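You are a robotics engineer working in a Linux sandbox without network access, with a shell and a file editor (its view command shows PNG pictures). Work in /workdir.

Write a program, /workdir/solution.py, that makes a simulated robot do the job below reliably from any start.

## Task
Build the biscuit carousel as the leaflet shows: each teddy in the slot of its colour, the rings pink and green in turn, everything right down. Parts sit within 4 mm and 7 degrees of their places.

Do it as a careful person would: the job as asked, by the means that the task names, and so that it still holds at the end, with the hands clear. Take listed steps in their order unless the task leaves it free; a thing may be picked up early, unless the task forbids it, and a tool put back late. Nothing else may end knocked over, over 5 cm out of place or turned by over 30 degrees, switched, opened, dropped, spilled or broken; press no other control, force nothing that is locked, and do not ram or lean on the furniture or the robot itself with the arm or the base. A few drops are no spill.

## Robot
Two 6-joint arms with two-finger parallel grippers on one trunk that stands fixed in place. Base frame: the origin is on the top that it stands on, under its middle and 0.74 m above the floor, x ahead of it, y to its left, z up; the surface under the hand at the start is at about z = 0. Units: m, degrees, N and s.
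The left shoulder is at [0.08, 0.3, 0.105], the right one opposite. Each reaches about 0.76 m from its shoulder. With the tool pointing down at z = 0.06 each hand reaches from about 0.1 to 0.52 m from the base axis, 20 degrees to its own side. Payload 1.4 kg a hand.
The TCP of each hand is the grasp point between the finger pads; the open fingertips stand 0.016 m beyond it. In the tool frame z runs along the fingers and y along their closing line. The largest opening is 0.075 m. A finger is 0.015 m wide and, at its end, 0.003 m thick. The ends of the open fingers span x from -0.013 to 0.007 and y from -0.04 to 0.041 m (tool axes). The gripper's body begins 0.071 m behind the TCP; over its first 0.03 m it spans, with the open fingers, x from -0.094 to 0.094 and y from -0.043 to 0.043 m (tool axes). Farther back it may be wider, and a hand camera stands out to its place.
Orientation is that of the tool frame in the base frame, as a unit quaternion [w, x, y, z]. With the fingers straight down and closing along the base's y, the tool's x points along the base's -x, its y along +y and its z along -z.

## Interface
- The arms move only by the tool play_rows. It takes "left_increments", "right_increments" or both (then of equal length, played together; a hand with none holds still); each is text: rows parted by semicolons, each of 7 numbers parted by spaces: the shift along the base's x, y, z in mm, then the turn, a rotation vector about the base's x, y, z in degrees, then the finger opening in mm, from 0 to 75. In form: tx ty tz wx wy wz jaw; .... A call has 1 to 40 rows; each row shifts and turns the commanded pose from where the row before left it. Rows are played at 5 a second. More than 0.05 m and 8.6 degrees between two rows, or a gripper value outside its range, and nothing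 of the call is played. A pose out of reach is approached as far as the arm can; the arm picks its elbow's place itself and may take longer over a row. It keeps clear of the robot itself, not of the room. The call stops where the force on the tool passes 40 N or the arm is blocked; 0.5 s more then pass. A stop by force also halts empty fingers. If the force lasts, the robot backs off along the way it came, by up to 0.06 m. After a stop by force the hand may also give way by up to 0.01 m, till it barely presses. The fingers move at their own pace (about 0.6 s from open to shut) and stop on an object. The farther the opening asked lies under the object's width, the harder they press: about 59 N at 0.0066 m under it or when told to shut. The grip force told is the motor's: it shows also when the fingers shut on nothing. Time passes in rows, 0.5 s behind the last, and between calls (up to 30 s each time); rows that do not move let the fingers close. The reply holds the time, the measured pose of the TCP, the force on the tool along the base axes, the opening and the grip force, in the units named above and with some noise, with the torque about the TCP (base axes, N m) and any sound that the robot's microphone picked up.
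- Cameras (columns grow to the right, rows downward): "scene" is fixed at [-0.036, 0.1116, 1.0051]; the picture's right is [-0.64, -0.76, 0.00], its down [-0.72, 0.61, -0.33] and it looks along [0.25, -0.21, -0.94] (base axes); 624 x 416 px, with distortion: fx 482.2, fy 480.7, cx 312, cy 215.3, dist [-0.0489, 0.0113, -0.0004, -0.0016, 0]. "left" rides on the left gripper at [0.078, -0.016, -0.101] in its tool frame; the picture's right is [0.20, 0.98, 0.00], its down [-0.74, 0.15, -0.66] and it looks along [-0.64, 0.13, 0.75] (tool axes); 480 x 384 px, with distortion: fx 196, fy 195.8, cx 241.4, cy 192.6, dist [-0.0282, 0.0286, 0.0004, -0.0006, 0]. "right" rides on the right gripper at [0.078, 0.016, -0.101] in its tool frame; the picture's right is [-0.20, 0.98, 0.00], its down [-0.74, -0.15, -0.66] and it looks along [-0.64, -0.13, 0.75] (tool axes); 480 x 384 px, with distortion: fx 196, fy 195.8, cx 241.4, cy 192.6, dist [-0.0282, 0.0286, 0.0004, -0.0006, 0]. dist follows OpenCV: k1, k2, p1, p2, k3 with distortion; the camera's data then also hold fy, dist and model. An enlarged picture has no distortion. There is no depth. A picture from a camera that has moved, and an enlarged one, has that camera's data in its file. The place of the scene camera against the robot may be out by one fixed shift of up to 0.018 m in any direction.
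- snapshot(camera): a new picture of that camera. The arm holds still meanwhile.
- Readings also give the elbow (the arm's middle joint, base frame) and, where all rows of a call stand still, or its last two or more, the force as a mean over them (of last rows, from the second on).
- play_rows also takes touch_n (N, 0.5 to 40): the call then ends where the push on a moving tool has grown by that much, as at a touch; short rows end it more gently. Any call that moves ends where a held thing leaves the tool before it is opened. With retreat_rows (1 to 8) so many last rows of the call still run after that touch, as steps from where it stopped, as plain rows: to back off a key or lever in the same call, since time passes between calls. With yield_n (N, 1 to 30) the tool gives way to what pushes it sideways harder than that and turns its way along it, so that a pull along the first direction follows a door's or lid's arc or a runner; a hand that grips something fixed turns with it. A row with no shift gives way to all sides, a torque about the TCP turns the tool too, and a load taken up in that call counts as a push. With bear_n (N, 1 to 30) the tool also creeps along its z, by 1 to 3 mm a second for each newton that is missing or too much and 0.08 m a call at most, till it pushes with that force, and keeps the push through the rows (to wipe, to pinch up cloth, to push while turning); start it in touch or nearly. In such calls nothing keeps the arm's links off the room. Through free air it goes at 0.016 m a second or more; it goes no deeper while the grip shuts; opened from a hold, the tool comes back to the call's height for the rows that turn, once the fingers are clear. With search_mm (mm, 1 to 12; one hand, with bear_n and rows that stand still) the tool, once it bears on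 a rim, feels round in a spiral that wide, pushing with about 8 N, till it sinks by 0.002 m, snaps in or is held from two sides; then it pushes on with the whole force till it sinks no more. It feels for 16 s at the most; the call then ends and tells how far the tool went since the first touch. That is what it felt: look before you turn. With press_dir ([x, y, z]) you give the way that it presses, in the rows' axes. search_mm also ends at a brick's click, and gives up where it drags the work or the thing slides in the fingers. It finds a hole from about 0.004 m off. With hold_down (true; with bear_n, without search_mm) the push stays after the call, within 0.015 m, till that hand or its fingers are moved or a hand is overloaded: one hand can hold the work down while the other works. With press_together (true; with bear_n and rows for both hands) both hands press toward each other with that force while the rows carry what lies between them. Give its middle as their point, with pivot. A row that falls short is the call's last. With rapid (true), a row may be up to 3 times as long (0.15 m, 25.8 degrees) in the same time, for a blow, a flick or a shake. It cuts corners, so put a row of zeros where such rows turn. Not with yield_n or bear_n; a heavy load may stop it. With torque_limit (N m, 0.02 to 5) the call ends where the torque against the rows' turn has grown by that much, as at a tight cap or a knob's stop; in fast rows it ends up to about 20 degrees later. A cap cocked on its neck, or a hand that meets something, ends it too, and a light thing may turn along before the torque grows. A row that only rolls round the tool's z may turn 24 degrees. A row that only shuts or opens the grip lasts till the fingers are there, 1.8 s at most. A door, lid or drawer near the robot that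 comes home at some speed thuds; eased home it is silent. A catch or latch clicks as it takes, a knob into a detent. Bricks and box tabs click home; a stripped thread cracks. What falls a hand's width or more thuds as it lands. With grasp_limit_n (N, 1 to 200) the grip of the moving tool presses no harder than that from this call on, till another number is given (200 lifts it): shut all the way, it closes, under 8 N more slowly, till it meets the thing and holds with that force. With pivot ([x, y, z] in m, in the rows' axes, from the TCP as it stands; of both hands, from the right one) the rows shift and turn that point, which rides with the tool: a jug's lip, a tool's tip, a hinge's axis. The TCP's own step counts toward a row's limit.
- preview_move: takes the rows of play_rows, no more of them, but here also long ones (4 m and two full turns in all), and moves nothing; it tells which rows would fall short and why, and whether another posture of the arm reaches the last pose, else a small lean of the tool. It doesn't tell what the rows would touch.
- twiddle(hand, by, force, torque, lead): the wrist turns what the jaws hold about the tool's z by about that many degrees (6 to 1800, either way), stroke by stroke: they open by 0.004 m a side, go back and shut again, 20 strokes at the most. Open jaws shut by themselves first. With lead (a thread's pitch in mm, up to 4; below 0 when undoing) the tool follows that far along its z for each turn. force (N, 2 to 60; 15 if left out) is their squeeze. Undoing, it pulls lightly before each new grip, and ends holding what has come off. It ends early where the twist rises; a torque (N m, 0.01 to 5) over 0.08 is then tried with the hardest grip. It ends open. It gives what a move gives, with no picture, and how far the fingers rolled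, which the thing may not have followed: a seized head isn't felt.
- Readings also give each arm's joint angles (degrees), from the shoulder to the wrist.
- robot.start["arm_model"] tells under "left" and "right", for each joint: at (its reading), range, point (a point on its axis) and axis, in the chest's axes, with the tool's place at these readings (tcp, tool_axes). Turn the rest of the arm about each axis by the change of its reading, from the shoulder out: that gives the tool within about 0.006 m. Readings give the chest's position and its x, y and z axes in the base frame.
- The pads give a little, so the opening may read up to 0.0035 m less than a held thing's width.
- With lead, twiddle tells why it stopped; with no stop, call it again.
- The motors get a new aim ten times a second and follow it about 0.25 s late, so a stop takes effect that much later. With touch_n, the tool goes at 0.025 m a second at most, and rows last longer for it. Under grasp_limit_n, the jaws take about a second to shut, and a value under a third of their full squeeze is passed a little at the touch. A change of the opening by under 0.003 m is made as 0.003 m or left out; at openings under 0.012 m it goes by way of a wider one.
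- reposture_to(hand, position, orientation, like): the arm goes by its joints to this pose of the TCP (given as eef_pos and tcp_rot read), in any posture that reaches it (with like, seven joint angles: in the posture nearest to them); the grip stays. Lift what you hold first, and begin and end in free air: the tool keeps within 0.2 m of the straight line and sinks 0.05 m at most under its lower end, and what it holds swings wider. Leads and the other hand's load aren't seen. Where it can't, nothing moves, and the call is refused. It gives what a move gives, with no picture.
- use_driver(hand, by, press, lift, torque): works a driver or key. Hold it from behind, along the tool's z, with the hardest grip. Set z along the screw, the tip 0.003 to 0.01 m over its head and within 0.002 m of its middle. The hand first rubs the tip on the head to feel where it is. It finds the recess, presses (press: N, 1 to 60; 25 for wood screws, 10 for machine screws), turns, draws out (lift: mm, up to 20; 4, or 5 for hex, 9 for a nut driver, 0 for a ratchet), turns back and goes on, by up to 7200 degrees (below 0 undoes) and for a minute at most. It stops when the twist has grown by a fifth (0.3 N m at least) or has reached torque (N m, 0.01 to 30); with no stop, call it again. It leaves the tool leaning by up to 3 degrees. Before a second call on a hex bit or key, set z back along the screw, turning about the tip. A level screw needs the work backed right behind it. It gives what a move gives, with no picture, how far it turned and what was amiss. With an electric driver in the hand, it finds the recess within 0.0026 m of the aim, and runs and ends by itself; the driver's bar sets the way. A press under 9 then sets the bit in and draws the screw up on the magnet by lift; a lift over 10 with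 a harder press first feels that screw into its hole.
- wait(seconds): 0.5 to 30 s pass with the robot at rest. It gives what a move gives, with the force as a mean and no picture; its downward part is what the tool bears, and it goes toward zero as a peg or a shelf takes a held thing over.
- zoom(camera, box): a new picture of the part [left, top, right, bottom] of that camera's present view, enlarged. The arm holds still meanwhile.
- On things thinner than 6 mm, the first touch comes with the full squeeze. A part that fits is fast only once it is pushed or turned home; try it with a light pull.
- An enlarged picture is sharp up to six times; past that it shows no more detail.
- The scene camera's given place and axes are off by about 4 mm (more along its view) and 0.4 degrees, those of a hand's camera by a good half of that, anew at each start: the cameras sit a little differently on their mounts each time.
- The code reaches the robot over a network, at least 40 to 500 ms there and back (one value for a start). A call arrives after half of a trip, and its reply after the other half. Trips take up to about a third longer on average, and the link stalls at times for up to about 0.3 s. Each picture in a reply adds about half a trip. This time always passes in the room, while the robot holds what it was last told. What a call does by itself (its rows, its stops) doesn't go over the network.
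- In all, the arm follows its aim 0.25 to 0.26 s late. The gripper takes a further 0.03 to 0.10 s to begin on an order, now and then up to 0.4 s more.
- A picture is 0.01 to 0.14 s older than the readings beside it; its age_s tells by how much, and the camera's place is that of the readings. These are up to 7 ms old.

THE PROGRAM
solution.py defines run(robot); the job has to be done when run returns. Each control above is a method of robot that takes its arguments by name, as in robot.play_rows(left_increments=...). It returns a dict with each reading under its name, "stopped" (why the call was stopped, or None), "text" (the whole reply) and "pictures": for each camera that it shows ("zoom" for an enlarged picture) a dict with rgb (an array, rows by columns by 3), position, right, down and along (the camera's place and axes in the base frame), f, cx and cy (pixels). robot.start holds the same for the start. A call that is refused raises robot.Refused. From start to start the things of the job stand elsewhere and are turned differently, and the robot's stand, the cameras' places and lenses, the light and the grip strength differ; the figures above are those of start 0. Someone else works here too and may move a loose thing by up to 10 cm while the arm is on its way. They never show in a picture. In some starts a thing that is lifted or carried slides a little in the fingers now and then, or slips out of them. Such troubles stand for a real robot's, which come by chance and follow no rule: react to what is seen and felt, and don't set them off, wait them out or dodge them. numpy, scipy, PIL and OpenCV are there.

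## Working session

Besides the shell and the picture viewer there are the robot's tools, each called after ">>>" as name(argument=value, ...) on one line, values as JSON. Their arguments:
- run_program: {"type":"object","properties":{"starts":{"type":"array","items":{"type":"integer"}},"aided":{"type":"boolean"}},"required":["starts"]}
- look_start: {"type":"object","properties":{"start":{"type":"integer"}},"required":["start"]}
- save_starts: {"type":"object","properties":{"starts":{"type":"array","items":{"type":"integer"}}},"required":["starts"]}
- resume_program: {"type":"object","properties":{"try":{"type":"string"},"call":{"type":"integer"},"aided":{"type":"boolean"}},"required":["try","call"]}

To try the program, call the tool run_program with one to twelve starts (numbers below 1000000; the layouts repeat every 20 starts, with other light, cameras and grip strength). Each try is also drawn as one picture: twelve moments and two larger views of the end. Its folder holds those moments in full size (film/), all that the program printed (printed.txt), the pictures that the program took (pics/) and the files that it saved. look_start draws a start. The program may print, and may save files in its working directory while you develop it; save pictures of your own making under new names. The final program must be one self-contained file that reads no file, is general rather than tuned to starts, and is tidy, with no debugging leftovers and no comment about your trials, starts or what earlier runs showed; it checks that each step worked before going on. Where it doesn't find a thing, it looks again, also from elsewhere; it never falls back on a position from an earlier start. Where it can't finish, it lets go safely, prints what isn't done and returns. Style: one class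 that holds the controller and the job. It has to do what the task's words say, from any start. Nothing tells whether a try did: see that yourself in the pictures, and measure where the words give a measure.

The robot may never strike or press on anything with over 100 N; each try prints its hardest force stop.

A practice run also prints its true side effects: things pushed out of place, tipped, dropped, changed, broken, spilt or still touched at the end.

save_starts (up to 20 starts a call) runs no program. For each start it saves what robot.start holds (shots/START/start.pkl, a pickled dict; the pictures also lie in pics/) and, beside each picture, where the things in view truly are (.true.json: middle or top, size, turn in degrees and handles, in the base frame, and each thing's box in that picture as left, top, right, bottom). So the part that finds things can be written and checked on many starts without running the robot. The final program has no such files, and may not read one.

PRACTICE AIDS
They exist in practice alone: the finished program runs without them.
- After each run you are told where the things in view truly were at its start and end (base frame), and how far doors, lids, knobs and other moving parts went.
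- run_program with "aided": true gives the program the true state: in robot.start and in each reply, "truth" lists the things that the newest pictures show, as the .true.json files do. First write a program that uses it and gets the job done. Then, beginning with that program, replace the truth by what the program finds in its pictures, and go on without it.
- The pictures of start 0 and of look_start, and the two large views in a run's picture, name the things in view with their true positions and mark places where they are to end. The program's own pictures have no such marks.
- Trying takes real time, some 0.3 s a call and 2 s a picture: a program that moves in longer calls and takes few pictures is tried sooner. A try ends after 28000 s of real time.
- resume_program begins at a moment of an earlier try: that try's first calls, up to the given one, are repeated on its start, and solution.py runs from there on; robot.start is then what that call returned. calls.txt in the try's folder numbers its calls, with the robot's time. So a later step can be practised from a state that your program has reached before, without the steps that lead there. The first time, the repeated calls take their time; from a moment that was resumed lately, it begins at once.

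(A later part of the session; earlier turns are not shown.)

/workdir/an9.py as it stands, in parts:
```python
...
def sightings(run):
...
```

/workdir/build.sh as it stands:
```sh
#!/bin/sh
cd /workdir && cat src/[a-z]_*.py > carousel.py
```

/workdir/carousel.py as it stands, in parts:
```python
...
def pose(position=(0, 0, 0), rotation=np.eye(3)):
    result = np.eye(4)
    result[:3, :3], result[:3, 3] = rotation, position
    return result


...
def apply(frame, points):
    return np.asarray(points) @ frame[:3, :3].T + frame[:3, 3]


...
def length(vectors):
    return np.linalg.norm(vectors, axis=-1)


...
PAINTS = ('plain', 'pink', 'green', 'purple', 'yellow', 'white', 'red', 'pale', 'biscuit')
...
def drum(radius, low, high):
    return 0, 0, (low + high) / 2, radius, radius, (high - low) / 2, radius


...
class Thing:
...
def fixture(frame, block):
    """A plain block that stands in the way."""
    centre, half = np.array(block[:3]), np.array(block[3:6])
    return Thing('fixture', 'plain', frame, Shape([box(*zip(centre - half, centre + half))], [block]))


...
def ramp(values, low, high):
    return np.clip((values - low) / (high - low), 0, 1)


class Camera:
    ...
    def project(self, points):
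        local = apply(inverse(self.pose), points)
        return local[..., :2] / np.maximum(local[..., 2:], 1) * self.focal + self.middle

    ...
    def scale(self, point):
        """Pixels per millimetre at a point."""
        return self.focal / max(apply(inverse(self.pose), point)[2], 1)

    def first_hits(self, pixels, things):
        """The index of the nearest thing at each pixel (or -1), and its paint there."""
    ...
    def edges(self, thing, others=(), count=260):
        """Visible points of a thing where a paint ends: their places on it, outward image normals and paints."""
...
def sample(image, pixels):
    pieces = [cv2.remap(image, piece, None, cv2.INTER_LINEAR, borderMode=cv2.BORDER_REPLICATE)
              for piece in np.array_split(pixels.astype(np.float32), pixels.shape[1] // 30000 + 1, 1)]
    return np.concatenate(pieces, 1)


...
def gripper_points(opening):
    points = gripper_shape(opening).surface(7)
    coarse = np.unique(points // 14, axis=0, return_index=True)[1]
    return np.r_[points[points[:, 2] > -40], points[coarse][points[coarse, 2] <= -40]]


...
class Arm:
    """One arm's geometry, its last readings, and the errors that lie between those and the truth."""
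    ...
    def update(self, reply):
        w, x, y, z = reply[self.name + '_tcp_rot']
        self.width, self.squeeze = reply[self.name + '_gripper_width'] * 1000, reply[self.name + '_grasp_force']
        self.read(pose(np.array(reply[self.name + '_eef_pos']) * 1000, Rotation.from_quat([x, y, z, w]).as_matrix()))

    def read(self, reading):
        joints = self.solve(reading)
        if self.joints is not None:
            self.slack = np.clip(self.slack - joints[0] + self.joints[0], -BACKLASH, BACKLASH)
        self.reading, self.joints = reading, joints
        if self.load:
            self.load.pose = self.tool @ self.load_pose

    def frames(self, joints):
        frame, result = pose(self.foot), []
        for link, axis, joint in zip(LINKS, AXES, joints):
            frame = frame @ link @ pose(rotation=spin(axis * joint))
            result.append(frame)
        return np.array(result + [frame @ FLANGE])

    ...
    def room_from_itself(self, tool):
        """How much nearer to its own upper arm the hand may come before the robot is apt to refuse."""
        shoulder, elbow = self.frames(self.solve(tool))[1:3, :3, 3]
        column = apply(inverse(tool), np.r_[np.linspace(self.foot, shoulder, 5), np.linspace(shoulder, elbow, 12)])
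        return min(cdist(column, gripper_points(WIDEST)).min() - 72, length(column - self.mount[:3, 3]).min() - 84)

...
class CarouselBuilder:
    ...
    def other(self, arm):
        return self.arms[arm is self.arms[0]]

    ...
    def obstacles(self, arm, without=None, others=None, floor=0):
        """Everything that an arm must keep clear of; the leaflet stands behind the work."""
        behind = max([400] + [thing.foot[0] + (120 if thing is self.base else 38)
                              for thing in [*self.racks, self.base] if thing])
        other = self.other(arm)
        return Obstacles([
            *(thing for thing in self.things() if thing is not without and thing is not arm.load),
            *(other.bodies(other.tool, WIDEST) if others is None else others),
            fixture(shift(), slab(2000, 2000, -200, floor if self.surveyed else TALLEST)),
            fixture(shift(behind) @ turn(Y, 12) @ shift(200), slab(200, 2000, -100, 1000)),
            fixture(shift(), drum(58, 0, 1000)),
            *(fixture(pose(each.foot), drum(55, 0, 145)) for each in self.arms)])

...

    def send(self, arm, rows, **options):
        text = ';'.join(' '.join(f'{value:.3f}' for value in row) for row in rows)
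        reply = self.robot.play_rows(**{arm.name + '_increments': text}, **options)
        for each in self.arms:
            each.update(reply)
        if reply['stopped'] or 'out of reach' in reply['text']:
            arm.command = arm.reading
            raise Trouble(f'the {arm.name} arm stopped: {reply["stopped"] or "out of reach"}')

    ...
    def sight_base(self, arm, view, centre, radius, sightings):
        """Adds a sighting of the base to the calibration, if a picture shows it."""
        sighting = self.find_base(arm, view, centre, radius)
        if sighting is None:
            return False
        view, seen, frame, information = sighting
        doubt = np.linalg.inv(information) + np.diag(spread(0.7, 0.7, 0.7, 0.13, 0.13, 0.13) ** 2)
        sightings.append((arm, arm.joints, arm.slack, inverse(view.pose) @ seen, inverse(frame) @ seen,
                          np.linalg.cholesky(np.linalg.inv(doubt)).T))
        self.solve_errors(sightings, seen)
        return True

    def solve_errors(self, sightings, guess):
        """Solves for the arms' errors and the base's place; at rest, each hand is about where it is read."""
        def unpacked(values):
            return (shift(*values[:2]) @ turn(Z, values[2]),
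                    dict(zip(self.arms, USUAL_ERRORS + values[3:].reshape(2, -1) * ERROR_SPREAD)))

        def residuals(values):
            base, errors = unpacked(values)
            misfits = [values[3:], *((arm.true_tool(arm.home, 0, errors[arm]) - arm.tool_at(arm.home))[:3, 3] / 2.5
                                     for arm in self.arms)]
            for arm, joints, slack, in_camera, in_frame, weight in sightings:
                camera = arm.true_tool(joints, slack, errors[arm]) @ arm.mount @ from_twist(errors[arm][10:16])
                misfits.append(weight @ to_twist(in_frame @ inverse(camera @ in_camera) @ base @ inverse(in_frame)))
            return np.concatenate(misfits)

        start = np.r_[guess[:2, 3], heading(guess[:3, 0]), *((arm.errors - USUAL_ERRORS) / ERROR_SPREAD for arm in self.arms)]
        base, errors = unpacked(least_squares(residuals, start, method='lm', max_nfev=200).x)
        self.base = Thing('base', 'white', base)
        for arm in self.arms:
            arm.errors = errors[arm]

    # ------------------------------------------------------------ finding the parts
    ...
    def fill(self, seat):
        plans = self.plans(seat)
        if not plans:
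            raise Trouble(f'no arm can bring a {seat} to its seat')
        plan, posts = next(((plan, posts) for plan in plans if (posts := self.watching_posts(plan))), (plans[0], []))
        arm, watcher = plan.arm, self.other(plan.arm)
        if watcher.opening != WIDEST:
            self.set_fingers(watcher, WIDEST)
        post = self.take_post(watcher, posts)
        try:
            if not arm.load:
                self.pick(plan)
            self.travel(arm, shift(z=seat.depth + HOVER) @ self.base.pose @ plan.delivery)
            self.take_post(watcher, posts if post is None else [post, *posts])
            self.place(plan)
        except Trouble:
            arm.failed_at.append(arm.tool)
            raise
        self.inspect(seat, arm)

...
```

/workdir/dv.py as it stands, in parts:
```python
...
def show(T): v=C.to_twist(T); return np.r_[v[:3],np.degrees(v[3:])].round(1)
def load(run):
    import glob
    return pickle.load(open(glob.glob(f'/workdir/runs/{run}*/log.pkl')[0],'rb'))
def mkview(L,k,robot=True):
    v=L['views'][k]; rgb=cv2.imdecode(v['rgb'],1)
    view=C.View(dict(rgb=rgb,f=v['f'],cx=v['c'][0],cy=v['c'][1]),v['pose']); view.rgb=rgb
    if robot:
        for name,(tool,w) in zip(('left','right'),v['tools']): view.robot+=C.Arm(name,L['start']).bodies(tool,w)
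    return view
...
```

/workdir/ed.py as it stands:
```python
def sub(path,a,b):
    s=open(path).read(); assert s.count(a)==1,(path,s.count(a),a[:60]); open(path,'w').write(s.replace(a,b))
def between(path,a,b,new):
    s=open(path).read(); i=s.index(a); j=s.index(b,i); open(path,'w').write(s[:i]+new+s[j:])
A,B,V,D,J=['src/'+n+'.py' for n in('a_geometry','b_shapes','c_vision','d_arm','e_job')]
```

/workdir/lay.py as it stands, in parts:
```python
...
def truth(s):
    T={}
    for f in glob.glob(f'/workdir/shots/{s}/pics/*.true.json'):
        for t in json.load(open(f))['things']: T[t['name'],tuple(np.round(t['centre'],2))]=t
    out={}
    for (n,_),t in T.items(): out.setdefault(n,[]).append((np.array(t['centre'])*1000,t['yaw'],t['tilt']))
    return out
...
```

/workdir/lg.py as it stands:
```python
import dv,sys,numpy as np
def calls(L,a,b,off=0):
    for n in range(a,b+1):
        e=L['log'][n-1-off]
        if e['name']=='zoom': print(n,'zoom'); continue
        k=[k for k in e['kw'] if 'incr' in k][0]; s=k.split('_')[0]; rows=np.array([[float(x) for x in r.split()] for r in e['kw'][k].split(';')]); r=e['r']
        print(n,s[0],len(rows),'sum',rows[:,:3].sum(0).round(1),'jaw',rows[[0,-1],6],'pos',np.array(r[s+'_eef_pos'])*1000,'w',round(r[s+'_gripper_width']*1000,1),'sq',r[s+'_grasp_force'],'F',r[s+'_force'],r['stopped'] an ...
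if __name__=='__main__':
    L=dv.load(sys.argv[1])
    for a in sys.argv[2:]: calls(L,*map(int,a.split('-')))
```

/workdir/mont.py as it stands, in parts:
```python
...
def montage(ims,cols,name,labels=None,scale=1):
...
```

```bash
cd /workdir; export OMP_NUM_THREADS=1 OPENBLAS_NUM_THREADS=1; sed -n '/^\[228/,$p' runs/028_start0/printed.txt | cut -c1-230 | head -30; python3 lg.py 028_start0 238-246; python3 - <<'E'
import dv,numpy as np
from carousel import *
L=dv.load('028_start0')
e=L['log'][243]; print(e['r']['text'][:900])
for m in L['moves']:
    if 238<=m['n']<=246:
        a=Arm(m['arm'],L['start']); 
        print(m['n'],m['arm'],np.degrees(m['q0']).round(),np.degrees(m['path'][-1]).round(),np.degrees(m['q']).round())
        if m['n']==244:
          for q in (m['q'],m['path'][-1]):
            F=a.frames(q); print([f[:3,3].round().tolist() for f in F]); 
            pts=apply(F[-1],gripper_points(55)); print('hand min r',length(pts[:,:2]).min(), pts[length(pts[:,:2]).argmin()], 'cam',apply(F[-1],a.mount[:3,3]))
E
```

```text
[228 t458]  sight v91 ring 0.88/273 0.87/277; part [-1.7 -1.2 -2.9  0.1  0.2 -0.6] base [-2.  -0.3 -2.9 -0.  -0.  -0.1] TRUE [ 342. -109.   68.] yaw 34.0 tilt 0
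[228 t458]  INSPECT [1.  0.2]
[228 t458] checkpoint
[228 t458] PLAN green ring right cost 11 tilt 45 width 42 short 0 posts 3
[233 t472]  locate v93 ring like 0.37 [ 70.9 154.5   6.6] moved [0. 0. 0. 0. 0. 0.] TRUE [ 69. 151.   8.] yaw -159.0 tilt 0
Trying again: the green ring is not where it was.
[233 t472] RECOVER [('left', 'None', 0.1, 75.0), ('right', 'None', 0.0, 54.9)]
[241 t499] stock v94 ring 0.69 0.68 [ 66. 158.] e10;
[241 t499] PLAN green ring right cost 11 tilt 45 width 42 short 0 posts 3
   SHORT right hand out of reach, approached as far as the arm can row 12 (row 12: the arm would meet the robot's body; short by 0.006 m and 2.0 degrees)
Trying again: the right arm stopped: out of reach.
[244 t512] RECOVER [('left', 'None', 0.1, 75.0), ('right', 'None', 0.1, 54.9)]
[250 t532] PLAN green ring right cost 11 tilt 45 width 42 short 0 posts 3
   SHORT right hand out of reach, approached as far as the arm can row 7 (row 7: the arm would meet the robot's body; short by 0.005 m and 2.0 degrees)
Trying again: the right arm stopped: out of reach.
[254 t552] RECOVER [('left', 'None', 0.1, 75.0), ('right', 'None', 0.0, 54.9)]
[259 t570] PLAN green ring right cost 11 tilt 45 width 42 short 0 posts 3
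   SHORT right hand out of reach, approached as far as the arm can row 6 (row 6: the arm would meet the robot's body; short by 0.006 m and 1.0 degrees)
Trying again: the right arm stopped: out of reach.
[263 t592] RECOVER [('left', 'None', 0.2, 75.0), ('right', 'None', 0.0, 54.9)]
[269 t610] PLAN green ring right cost 11 tilt 45 width 42 short 0 posts 3
   SHORT right hand out of reach, approached as far as the arm can row 10 (row 10: the arm would meet the robot's body; short by 0.005 m and 0.0 degrees)
Trying again: the right arm stopped: out of reach.
[273 t633] RECOVER [('left', 'None', 0.1, 75.0), ('right', 'None', 0.0, 54.9)]
[280 t654] PLAN green ring right cost 11 tilt 45 width 42 short 0 posts 3
   SHORT right hand out of reach, approached as far as the arm can row 9 (row 9: the arm would meet the robot's body; short by 0.01 m and 1.0 degrees)
Trying again: the right arm stopped: out of reach.
[284 t676] RECOVER [('left', 'None', 0.1, 75.0), ('right', 'None', 0.1, 54.9)]
Traceback (most recent call last):
  File "/workdir/harness.py", line 101, in main
238 r 39 sum [ 160.2 -561.9  144.3] jaw [60.9 60.9] pos [ 244.3 -402.7  252.6] w 61.0 sq 0.1 F [0.3, 0.2, 0.9] 
239 r 35 sum [-118.2  501.2  -36.9] jaw [60.9 60.9] pos [125.3  94.9 215.9] w 61.0 sq 0.0 F [0.0, -2.7, -1.8] 
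240 zoom
241 zoom
242 l 28 sum [ 121.2 -298.5   10. ] jaw [75. 75.] pos [362.7 105.3 257.4] w 75.0 sq 0.1 F [-2.8, -1.2, -1.9] 
243 r 1 sum [0. 0. 0.] jaw [55. 55.] pos [125.2  96.5 214.9] w 54.9 sq 0.1 F [-0.3, -2.2, -1.9] 
244 r 14 sum [ -54.1   64.  -153.8] jaw [55. 55.] pos [ 79.1 157.3  80.4] w 54.9 sq 0.1 F [0.0, -0.9, 0.4] 
245 l 1 sum [0. 0. 0.] jaw [75. 75.] pos [362.6 105.1 257.5] w 75.0 sq 0.1 F [-1.9, -0.8, -0.8] 
246 r 1 sum [0. 0. 0.] jaw [60.9 60.9] pos [ 79.5 157.7  79.2] w 61.0 sq 0.2 F [0.3, -0.4, 1.3] 
time_s: 512.4
left_eef_pos: [0.3626, 0.1051, 0.2575]
left_tcp_rot: [0.344, 0.637, 0.603, -0.335]
left_force: [-1.8, -0.3, -0.9]
left_moment: [0.02, 0.01, 0.01]
left_gripper_width: 0.075
left_grasp_force: 0.1
left_joint angles: [14.5, 6.5, 0.0, 77.3, 76.0, 35.1, -68.0]
left_elbow: [0.108, 0.2868, 0.3669]
right_eef_pos: [0.0791, 0.1573, 0.0804]
right_tcp_rot: [-0.05, 0.919, -0.084, -0.381]
right_force: [0.0, -0.9, 0.4]
right_moment: [-0.04, -0.05, 0.0]
right_gripper_width: 0.0549
right_grasp_force: 0.1
right_joint angles: [76.6, 42.0, 0.0, 61.4, 77.1, 44.8, -93.1]
right_elbow: [0.1051, -0.109, 0.301]
right hand out of reach, approached as far as the arm can: row 12 (row 12: the arm would meet the robot's body; short by 0.006 m and 2.0 degrees)
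right joints allow a turn about the tool's z of: [220.0, -20.0]
chest position: [-0.0001, -0.0001, 0.1051]
chest axes: [[1.0, 0.0, 0.0], [0.0, 1.0, 
238 right [ 76.  38.  64.  74. -48. -91.] [-29. -28. 100.  74.  -0.  -3.] [-29. -28.  99.  74.  -1.  -3.]
239 right [-29. -28.  99.  74.  -1.  -3.] [ 76.  20.  62.  77. -22. -44.] [ 76.  20.  61.  78. -21. -43.]
242 left [ 28. -29. 101.  73.  -0.   1.] [-14.   6.  78.  75.  55.  68.] [-15.   6.  77.  76.  55.  68.]
244 right [ 76.  20.  61.  78. -22. -43.] [ 77.  44.  62.  76. -48. -98.] [ 77.  42.  61.  77. -45. -93.]
[[60.0, -300.0, 0.0], [65.0, -281.0, 105.0], [106.0, -108.0, 301.0], [164.0, 137.0, 303.0], [164.0, 136.0, 229.0], [164.0, 136.0, 229.0], [79.0, 157.0, 80.0]]
hand min r 120.66726970046682 [ 48.44 110.52 159.48] cam [199.88 117.08  94.3 ]
[[60.0, -300.0, 0.0], [65.0, -281.0, 105.0], [107.0, -102.0, 295.0], [165.0, 143.0, 285.0], [164.0, 140.0, 211.0], [164.0, 140.0, 211.0], [72.0, 162.0, 67.0]]
hand min r 120.42134346785015 [ 47.65 110.59 145.41] cam [195.71 128.11  74.73]
```

```bash
cd /workdir; export OMP_NUM_THREADS=1 OPENBLAS_NUM_THREADS=1; python3 - <<'E'
import dv,numpy as np
from carousel import *
L=dv.load('028_start0')
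for n in (244,254,263,273,284):
  for nn in range(n-1,n+1):
    e=L['log'][nn-1]
    if e['name']!='play_rows' or 'out of reach' not in e['r']['text']: continue
    A=[Arm(s,L['start']) for s in('left','right')]
    for a in A: a.update(e['r'])
    l,r=A; F=r.frames(r.joints); G=l.frames(l.joints)
    pts=apply(F[-1],gripper_points(55)); cam=apply(F[-1],r.mount[:3,3])
    limbs=np.r_[np.linspace(F[1,:3,3],F[2,:3,3],20),np.linspace(F[2,:3,3],F[3,:3,3],20),np.linspace(F[3,:3,3],F[4,:3,3],5)]
    col=np.r_[np.linspace(l.foot,G[1,:3,3],5),np.linspace(G[1,:3,3],G[2,:3,3],12)]
    lfore=np.r_[np.linspace(G[2,:3,3],G[3,:3,3],12),np.linspace(G[3,:3,3],G[4,:3,3],4)]
    lp=apply(G[-1],gripper_points(75))
    D=cdist(col,pts); i,j=np.unravel_index(D.argmin(),D.shape)
    print(nn,'R',r.reading[:3,3].round(),np.degrees(r.joints).round(),'L',l.reading[:3,3].round())
    print('   hand-trunk',length(pts[:,:2]).min().round(),'limb-trunk',length(limbs[:,:2]).min().round(),'hand-leftcol',D.min().round(),col[i].round(),pts[j].round(),'limb-leftcol',cdist(col,limbs).min().round(),'limb-lfore',cdist(lfore,limbs).min().round(),'hand-lfore',cdist(lfore,pts).min().round(),'hand-hand',cdist(lp,pts).min().round(),'limb-lhand',cdist(lp,limbs).min().round(),'cam-lhand',cdist(lp,cam[None]).min().round(), 'own',r.room_from_itself(r.reading).round())
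E
```

```text
244 R [ 79. 157.  80.] [ 77.  42.  61.  77. -45. -93.] L [363. 105. 258.]
   hand-trunk 121.0 limb-trunk 128.0 hand-leftcol 83.0 [ 90. 292. 200.] [ 74. 211. 198.] limb-leftcol 164.0 limb-lfore 160.0 hand-lfore 156.0 hand-hand 132.0 limb-lhand 136.0 cam-lhand 195.0 own 153.0
254 R [ 74. 150.  67.] [ 77.  41.  66.  75. -46. -94.] L [362. 104. 256.]
   hand-trunk 114.0 limb-trunk 128.0 hand-leftcol 90.0 [ 87. 293. 177.] [ 72. 205. 184.] limb-leftcol 168.0 limb-lfore 171.0 hand-lfore 169.0 hand-hand 139.0 limb-lhand 137.0 cam-lhand 208.0 own 154.0
263 R [ 74. 163.  76.] [ 77.  43.  62.  76. -47. -96.] L [363. 104. 256.]
   hand-trunk 122.0 limb-trunk 127.0 hand-leftcol 83.0 [ 87. 293. 177.] [ 78. 211. 183.] limb-leftcol 162.0 limb-lfore 162.0 hand-lfore 159.0 hand-hand 137.0 limb-lhand 137.0 cam-lhand 205.0 own 151.0
273 R [ 69. 151.  70.] [ 77.  28.  89.  45. -46. -69.] L [362. 104. 257.]
   hand-trunk 114.0 limb-trunk 125.0 hand-leftcol 92.0 [ 87. 293. 177.] [ 72. 203. 178.] limb-leftcol 199.0 limb-lfore 221.0 hand-lfore 186.0 hand-hand 146.0 limb-lhand 164.0 cam-lhand 225.0 own 194.0
284 R [ 81. 160.  78.] [ 76.  32.  79.  55. -46. -77.] L [363. 106. 257.]
   hand-trunk 125.0 limb-trunk 129.0 hand-leftcol 83.0 [ 87. 293. 177.] [ 76. 212. 186.] limb-leftcol 189.0 limb-lfore 198.0 hand-lfore 170.0 hand-hand 130.0 limb-lhand 148.0 cam-lhand 205.0 own 182.0
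```

View /workdir/runs/028_start0/film.png

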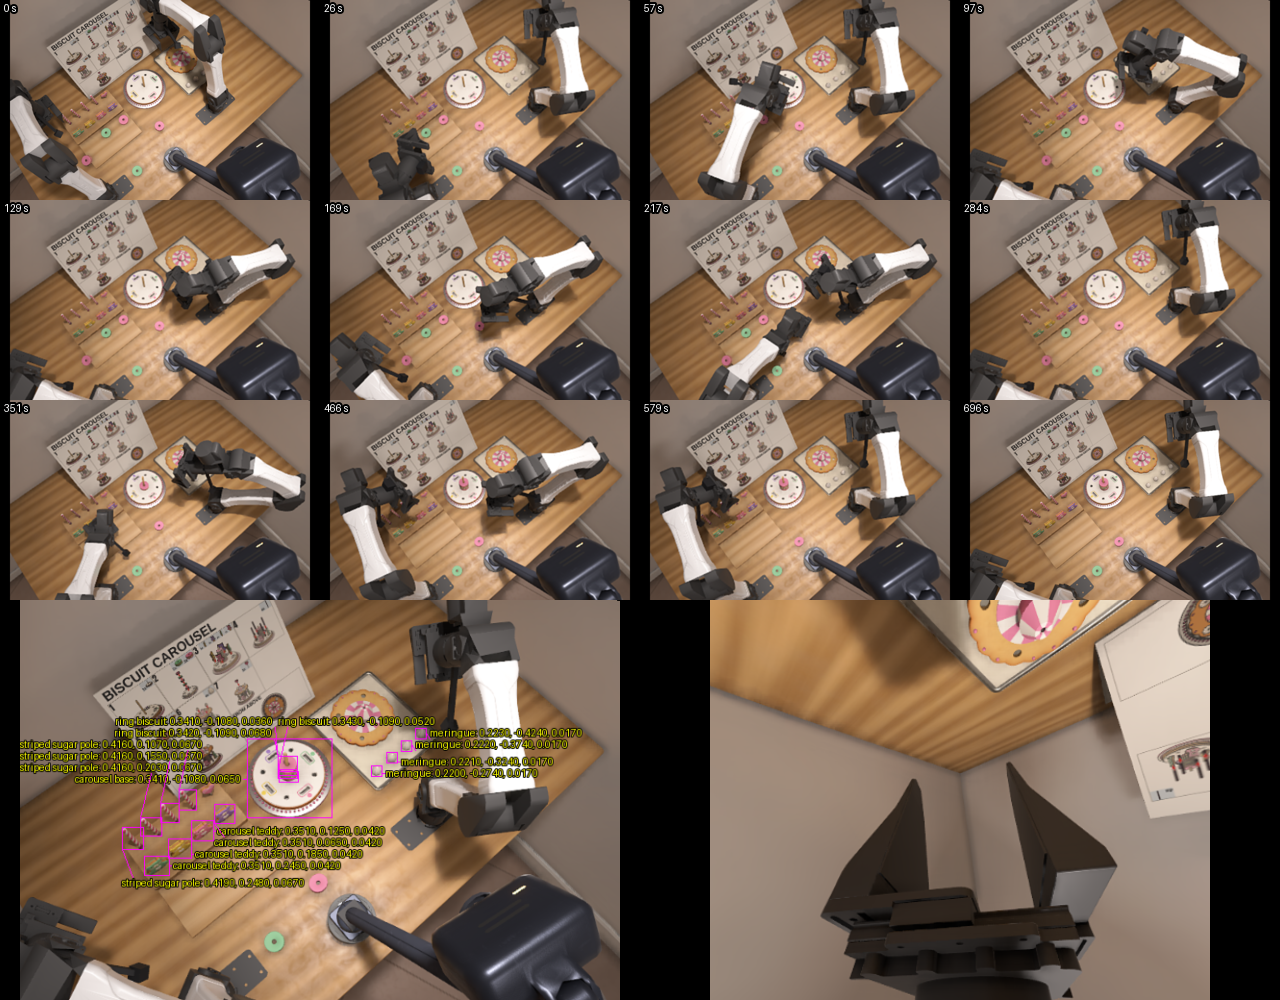

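```bash
cd /workdir; export OMP_NUM_THREADS=1 OPENBLAS_NUM_THREADS=1; python3 - <<'E'
from ed import *
sub(J,"""            *(fixture(pose(each.foot), drum(55, 0, 145)) for each in self.arms)])""",
"""            fixture(pose(arm.foot), drum(55, 0, 145)), fixture(pose(other.foot), drum(105, 0, 300))])""")
sub(J,"def send(self, arm, rows, **options):","def send(self, arm, rows):")
sub(J,"text}, **options)","text})")
sub(J,"""        base, errors = unpacked(least_squares(residuals, start, method='lm', max_nfev=200).x)
        self.base = Thing('base', 'white', base)
        for arm in self.arms:
            arm.errors = errors[arm]
""","""        solution = least_squares(residuals, start, method='lm', max_nfev=200)
        base, errors = unpacked(solution.x)
        self.base = Thing('base', 'white', base)
        for arm in self.arms:
            arm.errors = errors[arm]
        return length(solution.fun[-6 * len(sightings):].reshape(-1, 6))
""")
sub(J,"""            arm.failed_at.append(arm.tool)
""","""            arm.failed_at.append(self.base.pose @ plan.delivery if arm.load else plan.part.pose @ plan.grasp)
""")
E
./build.sh; cat > an16.py <<'E'
import sys,numpy as np,an15,carousel as C,dv,lay
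f=C.CarouselBuilder.solve_errors
def g(s,S,guess):
    r=f(s,S,guess); s.hist=getattr(s,'hist',[])+[r.max().round(1)]; s.last=r; return r
C.CarouselBuilder.solve_errors=g
for run in sys.argv[1:]:
    d,S=an15.get(run); print(run,dv.show(d.base.pose)[:2],lay.truth(int(run.split('start')[1])%20)['carousel base'][0][:2],'\n hist',np.array(d.hist),'\n last',d.last.round(1))
E
(python3 an16.py 028_start0 028_start1 > /tmp/a.txt &  python3 an16.py 028_start2 028_start3 > /tmp/b.txt; wait); cat /tmp/a.txt /tmp/b.txt
```

```text
028_start0 [ 343.1 -109.5] (array([ 342., -109.,   65.]), -89.0) 
 hist [0.1 0.5 0.5 0.9 1.1 2.2 2.7 2.9 4.4 4.4 4.4 4.4 4.5 4.5 4.5 4.5 4.5 4.5] 
 last [1.1 1.8 1.4 0.8 1.8 4.5 2.4 0.7 3.8 1.4 1.  0.4 0.8 0.9 0.9 0.5 0.9 0.8]
028_start1 [ 372.5 -106.4] (array([ 368., -104.,   65.]), -92.0) 
 hist [ 0.3  0.3  0.3  1.   0.9  1.6  1.7  1.7  3.2  3.1  3.1  3.1  3.1  3.1  3.1  3.1 35.2 36.4] 
 last [ 7.4  1.4  1.   3.   1.5  1.7  0.8  1.7  3.   1.2  7.7  7.   9.  10.1 10.3  4.4 36.4  6.6]
028_start2 [ 352.4 -260.7] (array([ 352., -260.,   65.]), -92.0) 
 hist [0.1 0.1 0.3 0.3 1.  1.1 1.4 1.2 1.3 1.3 1.3 1.3 1.3 1.3 1.3 1.3 3.3 3.3] 
 last [0.7 1.  0.7 0.7 1.3 0.9 1.2 0.8 0.5 0.9 0.8 1.9 0.6 2.  1.4 1.  3.3 0.4]
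028_start3 [ 301.2 -104.2] (array([ 301., -105.,   65.]), -84.0) 
 hist [0.2 0.3 2.  2.5 2.6 2.6 3.2 3.6 4.  4.3 4.3 4.3 4.3 4.3 4.3 4.3 4.3 4.3] 
 last [1.2 1.  4.3 1.8 1.2 2.9 2.  2.  2.5 2.2 1.  1.2 1.6 3.2 1.7 0.8 2.6 1.1]
```

```bash
cd /workdir; export OMP_NUM_THREADS=1 OPENBLAS_NUM_THREADS=1; python3 - <<'E'
from ed import *
sub(J,"""        self.solve_errors(sightings, seen)
        return True
""","""        misfits = self.solve_errors(sightings, seen)
        if misfits.max() > 8:
            del sightings[misfits.argmax()]
            self.solve_errors(sightings, self.base.pose)
        return True
""")
sub(J,'''"""Solves for the arms' errors and the base's place; at rest, each hand is about where it is read."""''','''"""Solves for the arms' errors and the base's place, and tells how ill each sighting fits them."""''')
E
./build.sh; cat > col.py <<'E'
import sys,pickle,numpy as np,dv,cv2
from carousel import *
out=[]
for run in sys.argv[2:]:
    L=dv.load(run)
    for k,r in enumerate(L['views']):
        if 'fitted' not in r or not r['tag']: continue
        v=dv.mkview(L,k); v.pose,T=r['fitted']; T=[Thing(*t) for t in T]
        others=[o for o in (Thing(*t) for t in r['things']) if not any(o.kind==t.kind and length(o.centre-t.centre)<15 for t in T)]
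        scene=T+others+v.robot
        rng=np.random.default_rng(k)
        for i,t in enumerate(T):
            P,n,pa=v.edges(t,scene,120)
            if len(P)<10: continue
            uv=v.project(apply(t.pose,P)); d=max(2.5,0.9*v.scale(t.centre))
            o,p=v.first_hits(uv-d*n,scene); ok=(o==i)&(p==pa)
            a=sample(v.colours,(uv-d*n)[None])[0]; b=sample(v.colours,(uv+d*n)[None])[0]
            for j in np.nonzero(ok)[0]: out.append((run,k,t.kind,PAINTS[pa[j]],a[j],b[j]))
pickle.dump(out,open(sys.argv[1],'wb'))
E
(python3 col.py /tmp/c1.pkl 028_start0 028_start1 & python3 col.py /tmp/c2.pkl 028_start2 028_start3; wait)
cat > colplot.py <<'E'
import pickle,numpy as np,cv2,sys
from mont import montage
D=sum((pickle.load(open(f,'rb')) for f in sys.argv[1:]),[])
ims=[];names=[]
for kind,paint in sorted({(d[2],d[3]) for d in D}):
    S=[d for d in D if d[2]==kind and d[3]==paint]
    if len(S)<100: continue
    im=np.full((300,300,3),255,np.uint8)
    for g in np.arange(-1,1.6,0.5): x=int(120+g*110); cv2.line(im,(x,0),(x,300),(200,200,200) if g else (120,120,120)); y=int(120-g*110+55*(g>9)); cv2.line(im,(0,y),(300,y),(200,200,200) if g else (120,120,120))
    S=[S[i] for i in np.random.default_rng(0).permutation(len(S))[:2500]]
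    for idx in (5,4):
        c=np.array([d[idx] for d in S]); l=np.log(c+6); w=l[:,0]-l[:,1]-0.04; co=l[:,2]-l[:,1]+0.04; m=c.max(1)
        for a,b,mm in zip(w,co,m):
            col=((150,150,150) if mm>60 else (0,0,0)) if idx==5 else ((255,0,0) if mm>100 else (255,170,0) if mm>60 else (0,0,255))
            x,y=int(120+a*110),int(120-b*110)
            if 0<=x<300 and 0<=y<300: im[y,x]=col
    ims.append(cv2.resize(im,None,fx=1.1,fy=1.1,interpolation=cv2.INTER_NEAREST)); names.append('%s %s %d'%(kind,paint,len(S)))
montage(ims,4,'m',names)
E
python3 colplot.py /tmp/c1.pkl /tmp/c2.pkl
```

```text
(no output)
```

View /workdir/v/m.png

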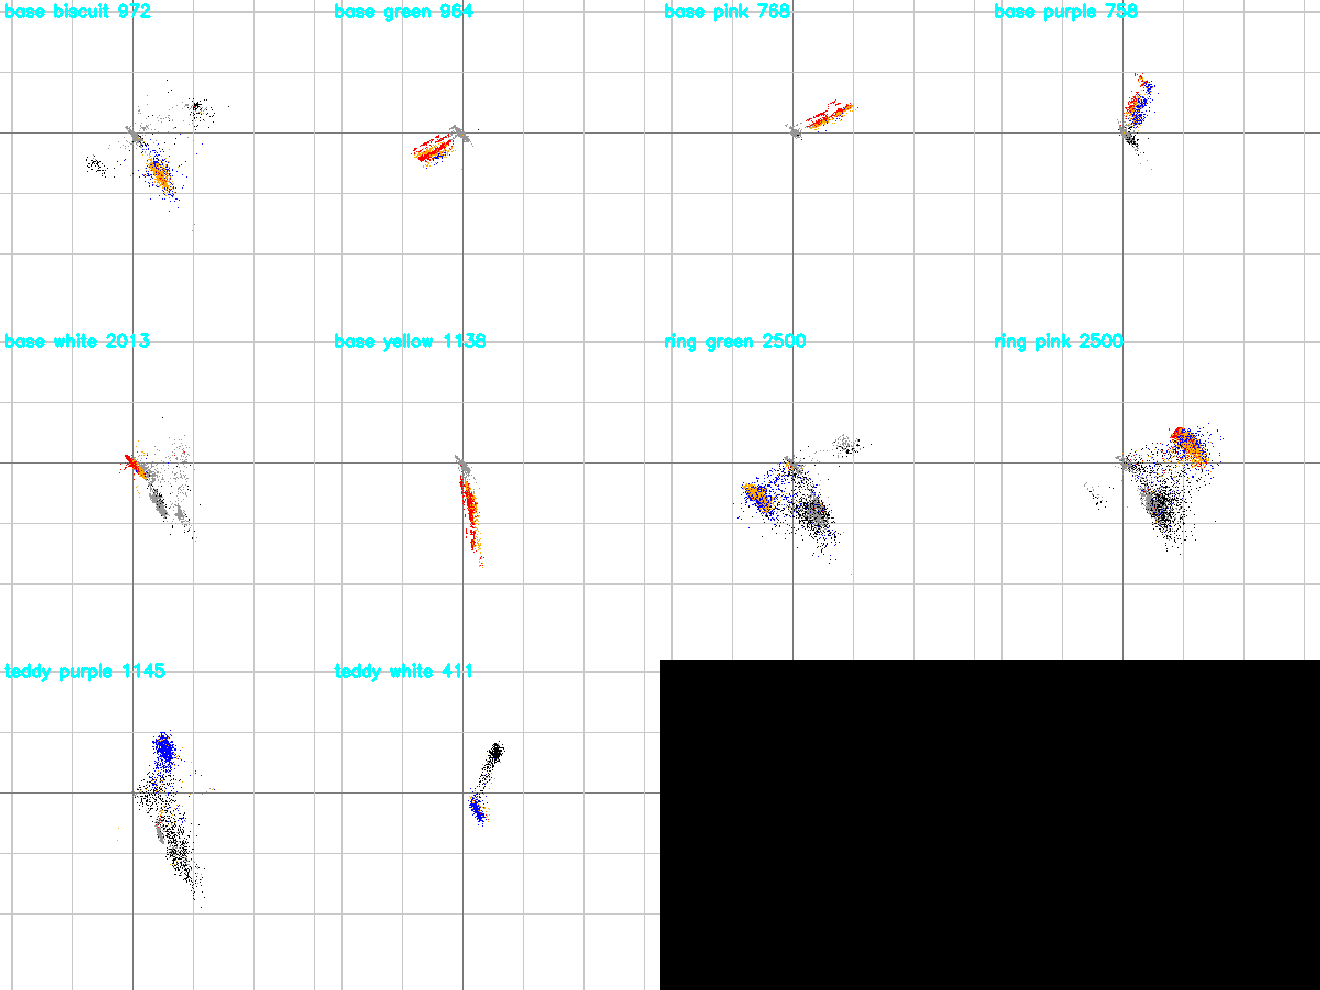

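```bash
cd /workdir; export OMP_NUM_THREADS=1 OPENBLAS_NUM_THREADS=1; grep -n "stock" runs/028_start1/printed.txt | cut -c1-260 | head; python3 - <<'E'
from ed import *
between(V,"        self.colours = cv2.GaussianBlur","        self.soft_layers",'''        sharp, smooth = (cv2.GaussianBlur(picture['rgb'].astype(np.float32), (0, 0), sigma) for sigma in (0.7, 1.5))
        self.colours = smooth + (sharp - smooth) * ramp(smooth.max(2, keepdims=True), 30, 80)
        red, green, blue = np.log(self.colours + 6).transpose(2, 0, 1)
        warm, cool = red - green - 0.04, blue - green + 0.04
        lit, bright = ramp(self.colours.max(2), 8, 20), ramp(self.colours.max(2), 30, 55)
        tint = cv2.GaussianBlur(cool + 0.4 * warm - 0.03 * (green - 5), (0, 0), 1.1)
        layers = {
            'plain': 0 * lit,
            'pink': np.minimum(ramp(warm + 1.3 * cool, 0.05, 0.5), ramp(warm - cool, 0, 0.12)),
            'green': np.minimum(ramp(-warm - 0.25 * cool, 0.04, 0.33), ramp(-warm, -0.08, 0.08)),
            'purple': np.minimum(ramp(cool, 0.03, 0.3), ramp(cool - warm, -0.15, 0.03)),
            'yellow': np.minimum(ramp(-cool, 0.15, 0.6), ramp(-cool - 2.6 * warm, -0.05, 0.25)),
            'white': (1 - ramp(np.hypot(warm - 0.03, cool + 0.03), 0.15, 0.42)) * (0.6 + 0.4 * bright),
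            'red': np.minimum(ramp(warm + cool, 0.2, 0.9), ramp(warm - cool, 0.1, 0.3)),
            'pale': 6 * ramp(tint, -0.3, 0.15) * (1 - ramp(np.maximum(abs(warm), cool), 0.15, 0.3)) * bright,
            'biscuit': np.minimum(ramp(-cool, 0.15, 0.55), ramp(warm, 0.03, 0.2)),
        }
        self.layers = [layers[name] * lit for name in PAINTS]
''')
E
./build.sh; cat > lyr.py <<'E'
import sys,numpy as np,dv,cv2
from carousel import *
from mont import montage
ims=[];N=[];Ls={}
for a in sys.argv[1:]:
    run,k,p=a.split(':'); L=Ls.get(run) or Ls.setdefault(run,dv.load(run)); v=dv.mkview(L,int(k),False)
    ims+=[(255*(v.rgb/255.)**0.6).astype(np.uint8)[::-1,::-1],np.repeat((np.clip(v.layers[PAINTS.index(p)]/(6 if p=='pale' else 1),0,1)*255).astype(np.uint8)[::-1,::-1,None],3,2)]; N+=[a,'']
montage([cv2.resize(i,(330,264),interpolation=cv2.INTER_AREA) for i in ims],4,'m',N)
E
python3 lyr.py 028_start0:93:green 028_start0:94:green 028_start2:136:purple 028_start2:142:purple 028_start2:142:white 028_start0:91:pink
```

```text
5:[60 t156] stock v18 teddy 0.69 0.66 [410.  62.] e11; teddy 0.7 0.76 [408. 185.] e8; teddy 0.72 0.81 [408. 124.] e8; teddy 0.69 0.71 [407. 246.] e7; ring 0.88 0.98 [336.  72.] e5; ring 0.96 0.88 [336. 154.] e5; pole 0.78 0.8 [472. 253.] e5; pole 0.78 0.85 [47
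6:[66 t172] stock v32 roof 0.88 0.92 [ 397. -346.] e999; meringue 0.87 0.75 [ 267. -414.] e11; meringue 0.83 0.78 [ 272. -313.] e9; meringue 0.79 0.71 [ 270. -364.] e10;
7:[71 t178] stock v37 ring 0.93 0.99 [245.  97.] e5; ring 0.88 1.0 [298. 270.] e3; NO ring 0.5 0.5 [179. 249.] e7;
8:[74 t186] stock v41 NO meringue 0.66 0.38 [252.  48.] e311;
9:[77 t190] stock v43 NO meringue 0.6 0.43 [274. 541.] e804;
10:[81 t204] stock v45 NO meringue 0.75 0.66 [ 273. -267.] e7;
11:[83 t207] stock v47
12:[89 t222] stock v48 NO ring 0.74 0.26 [175. 254.] e4; NO meringue 0.61 0.46 [-56. 322.] e668; NO meringue 0.6 0.51 [-58. 331.] e677;
13:[92 t234] stock v52
14:[94 t238] stock v53
```

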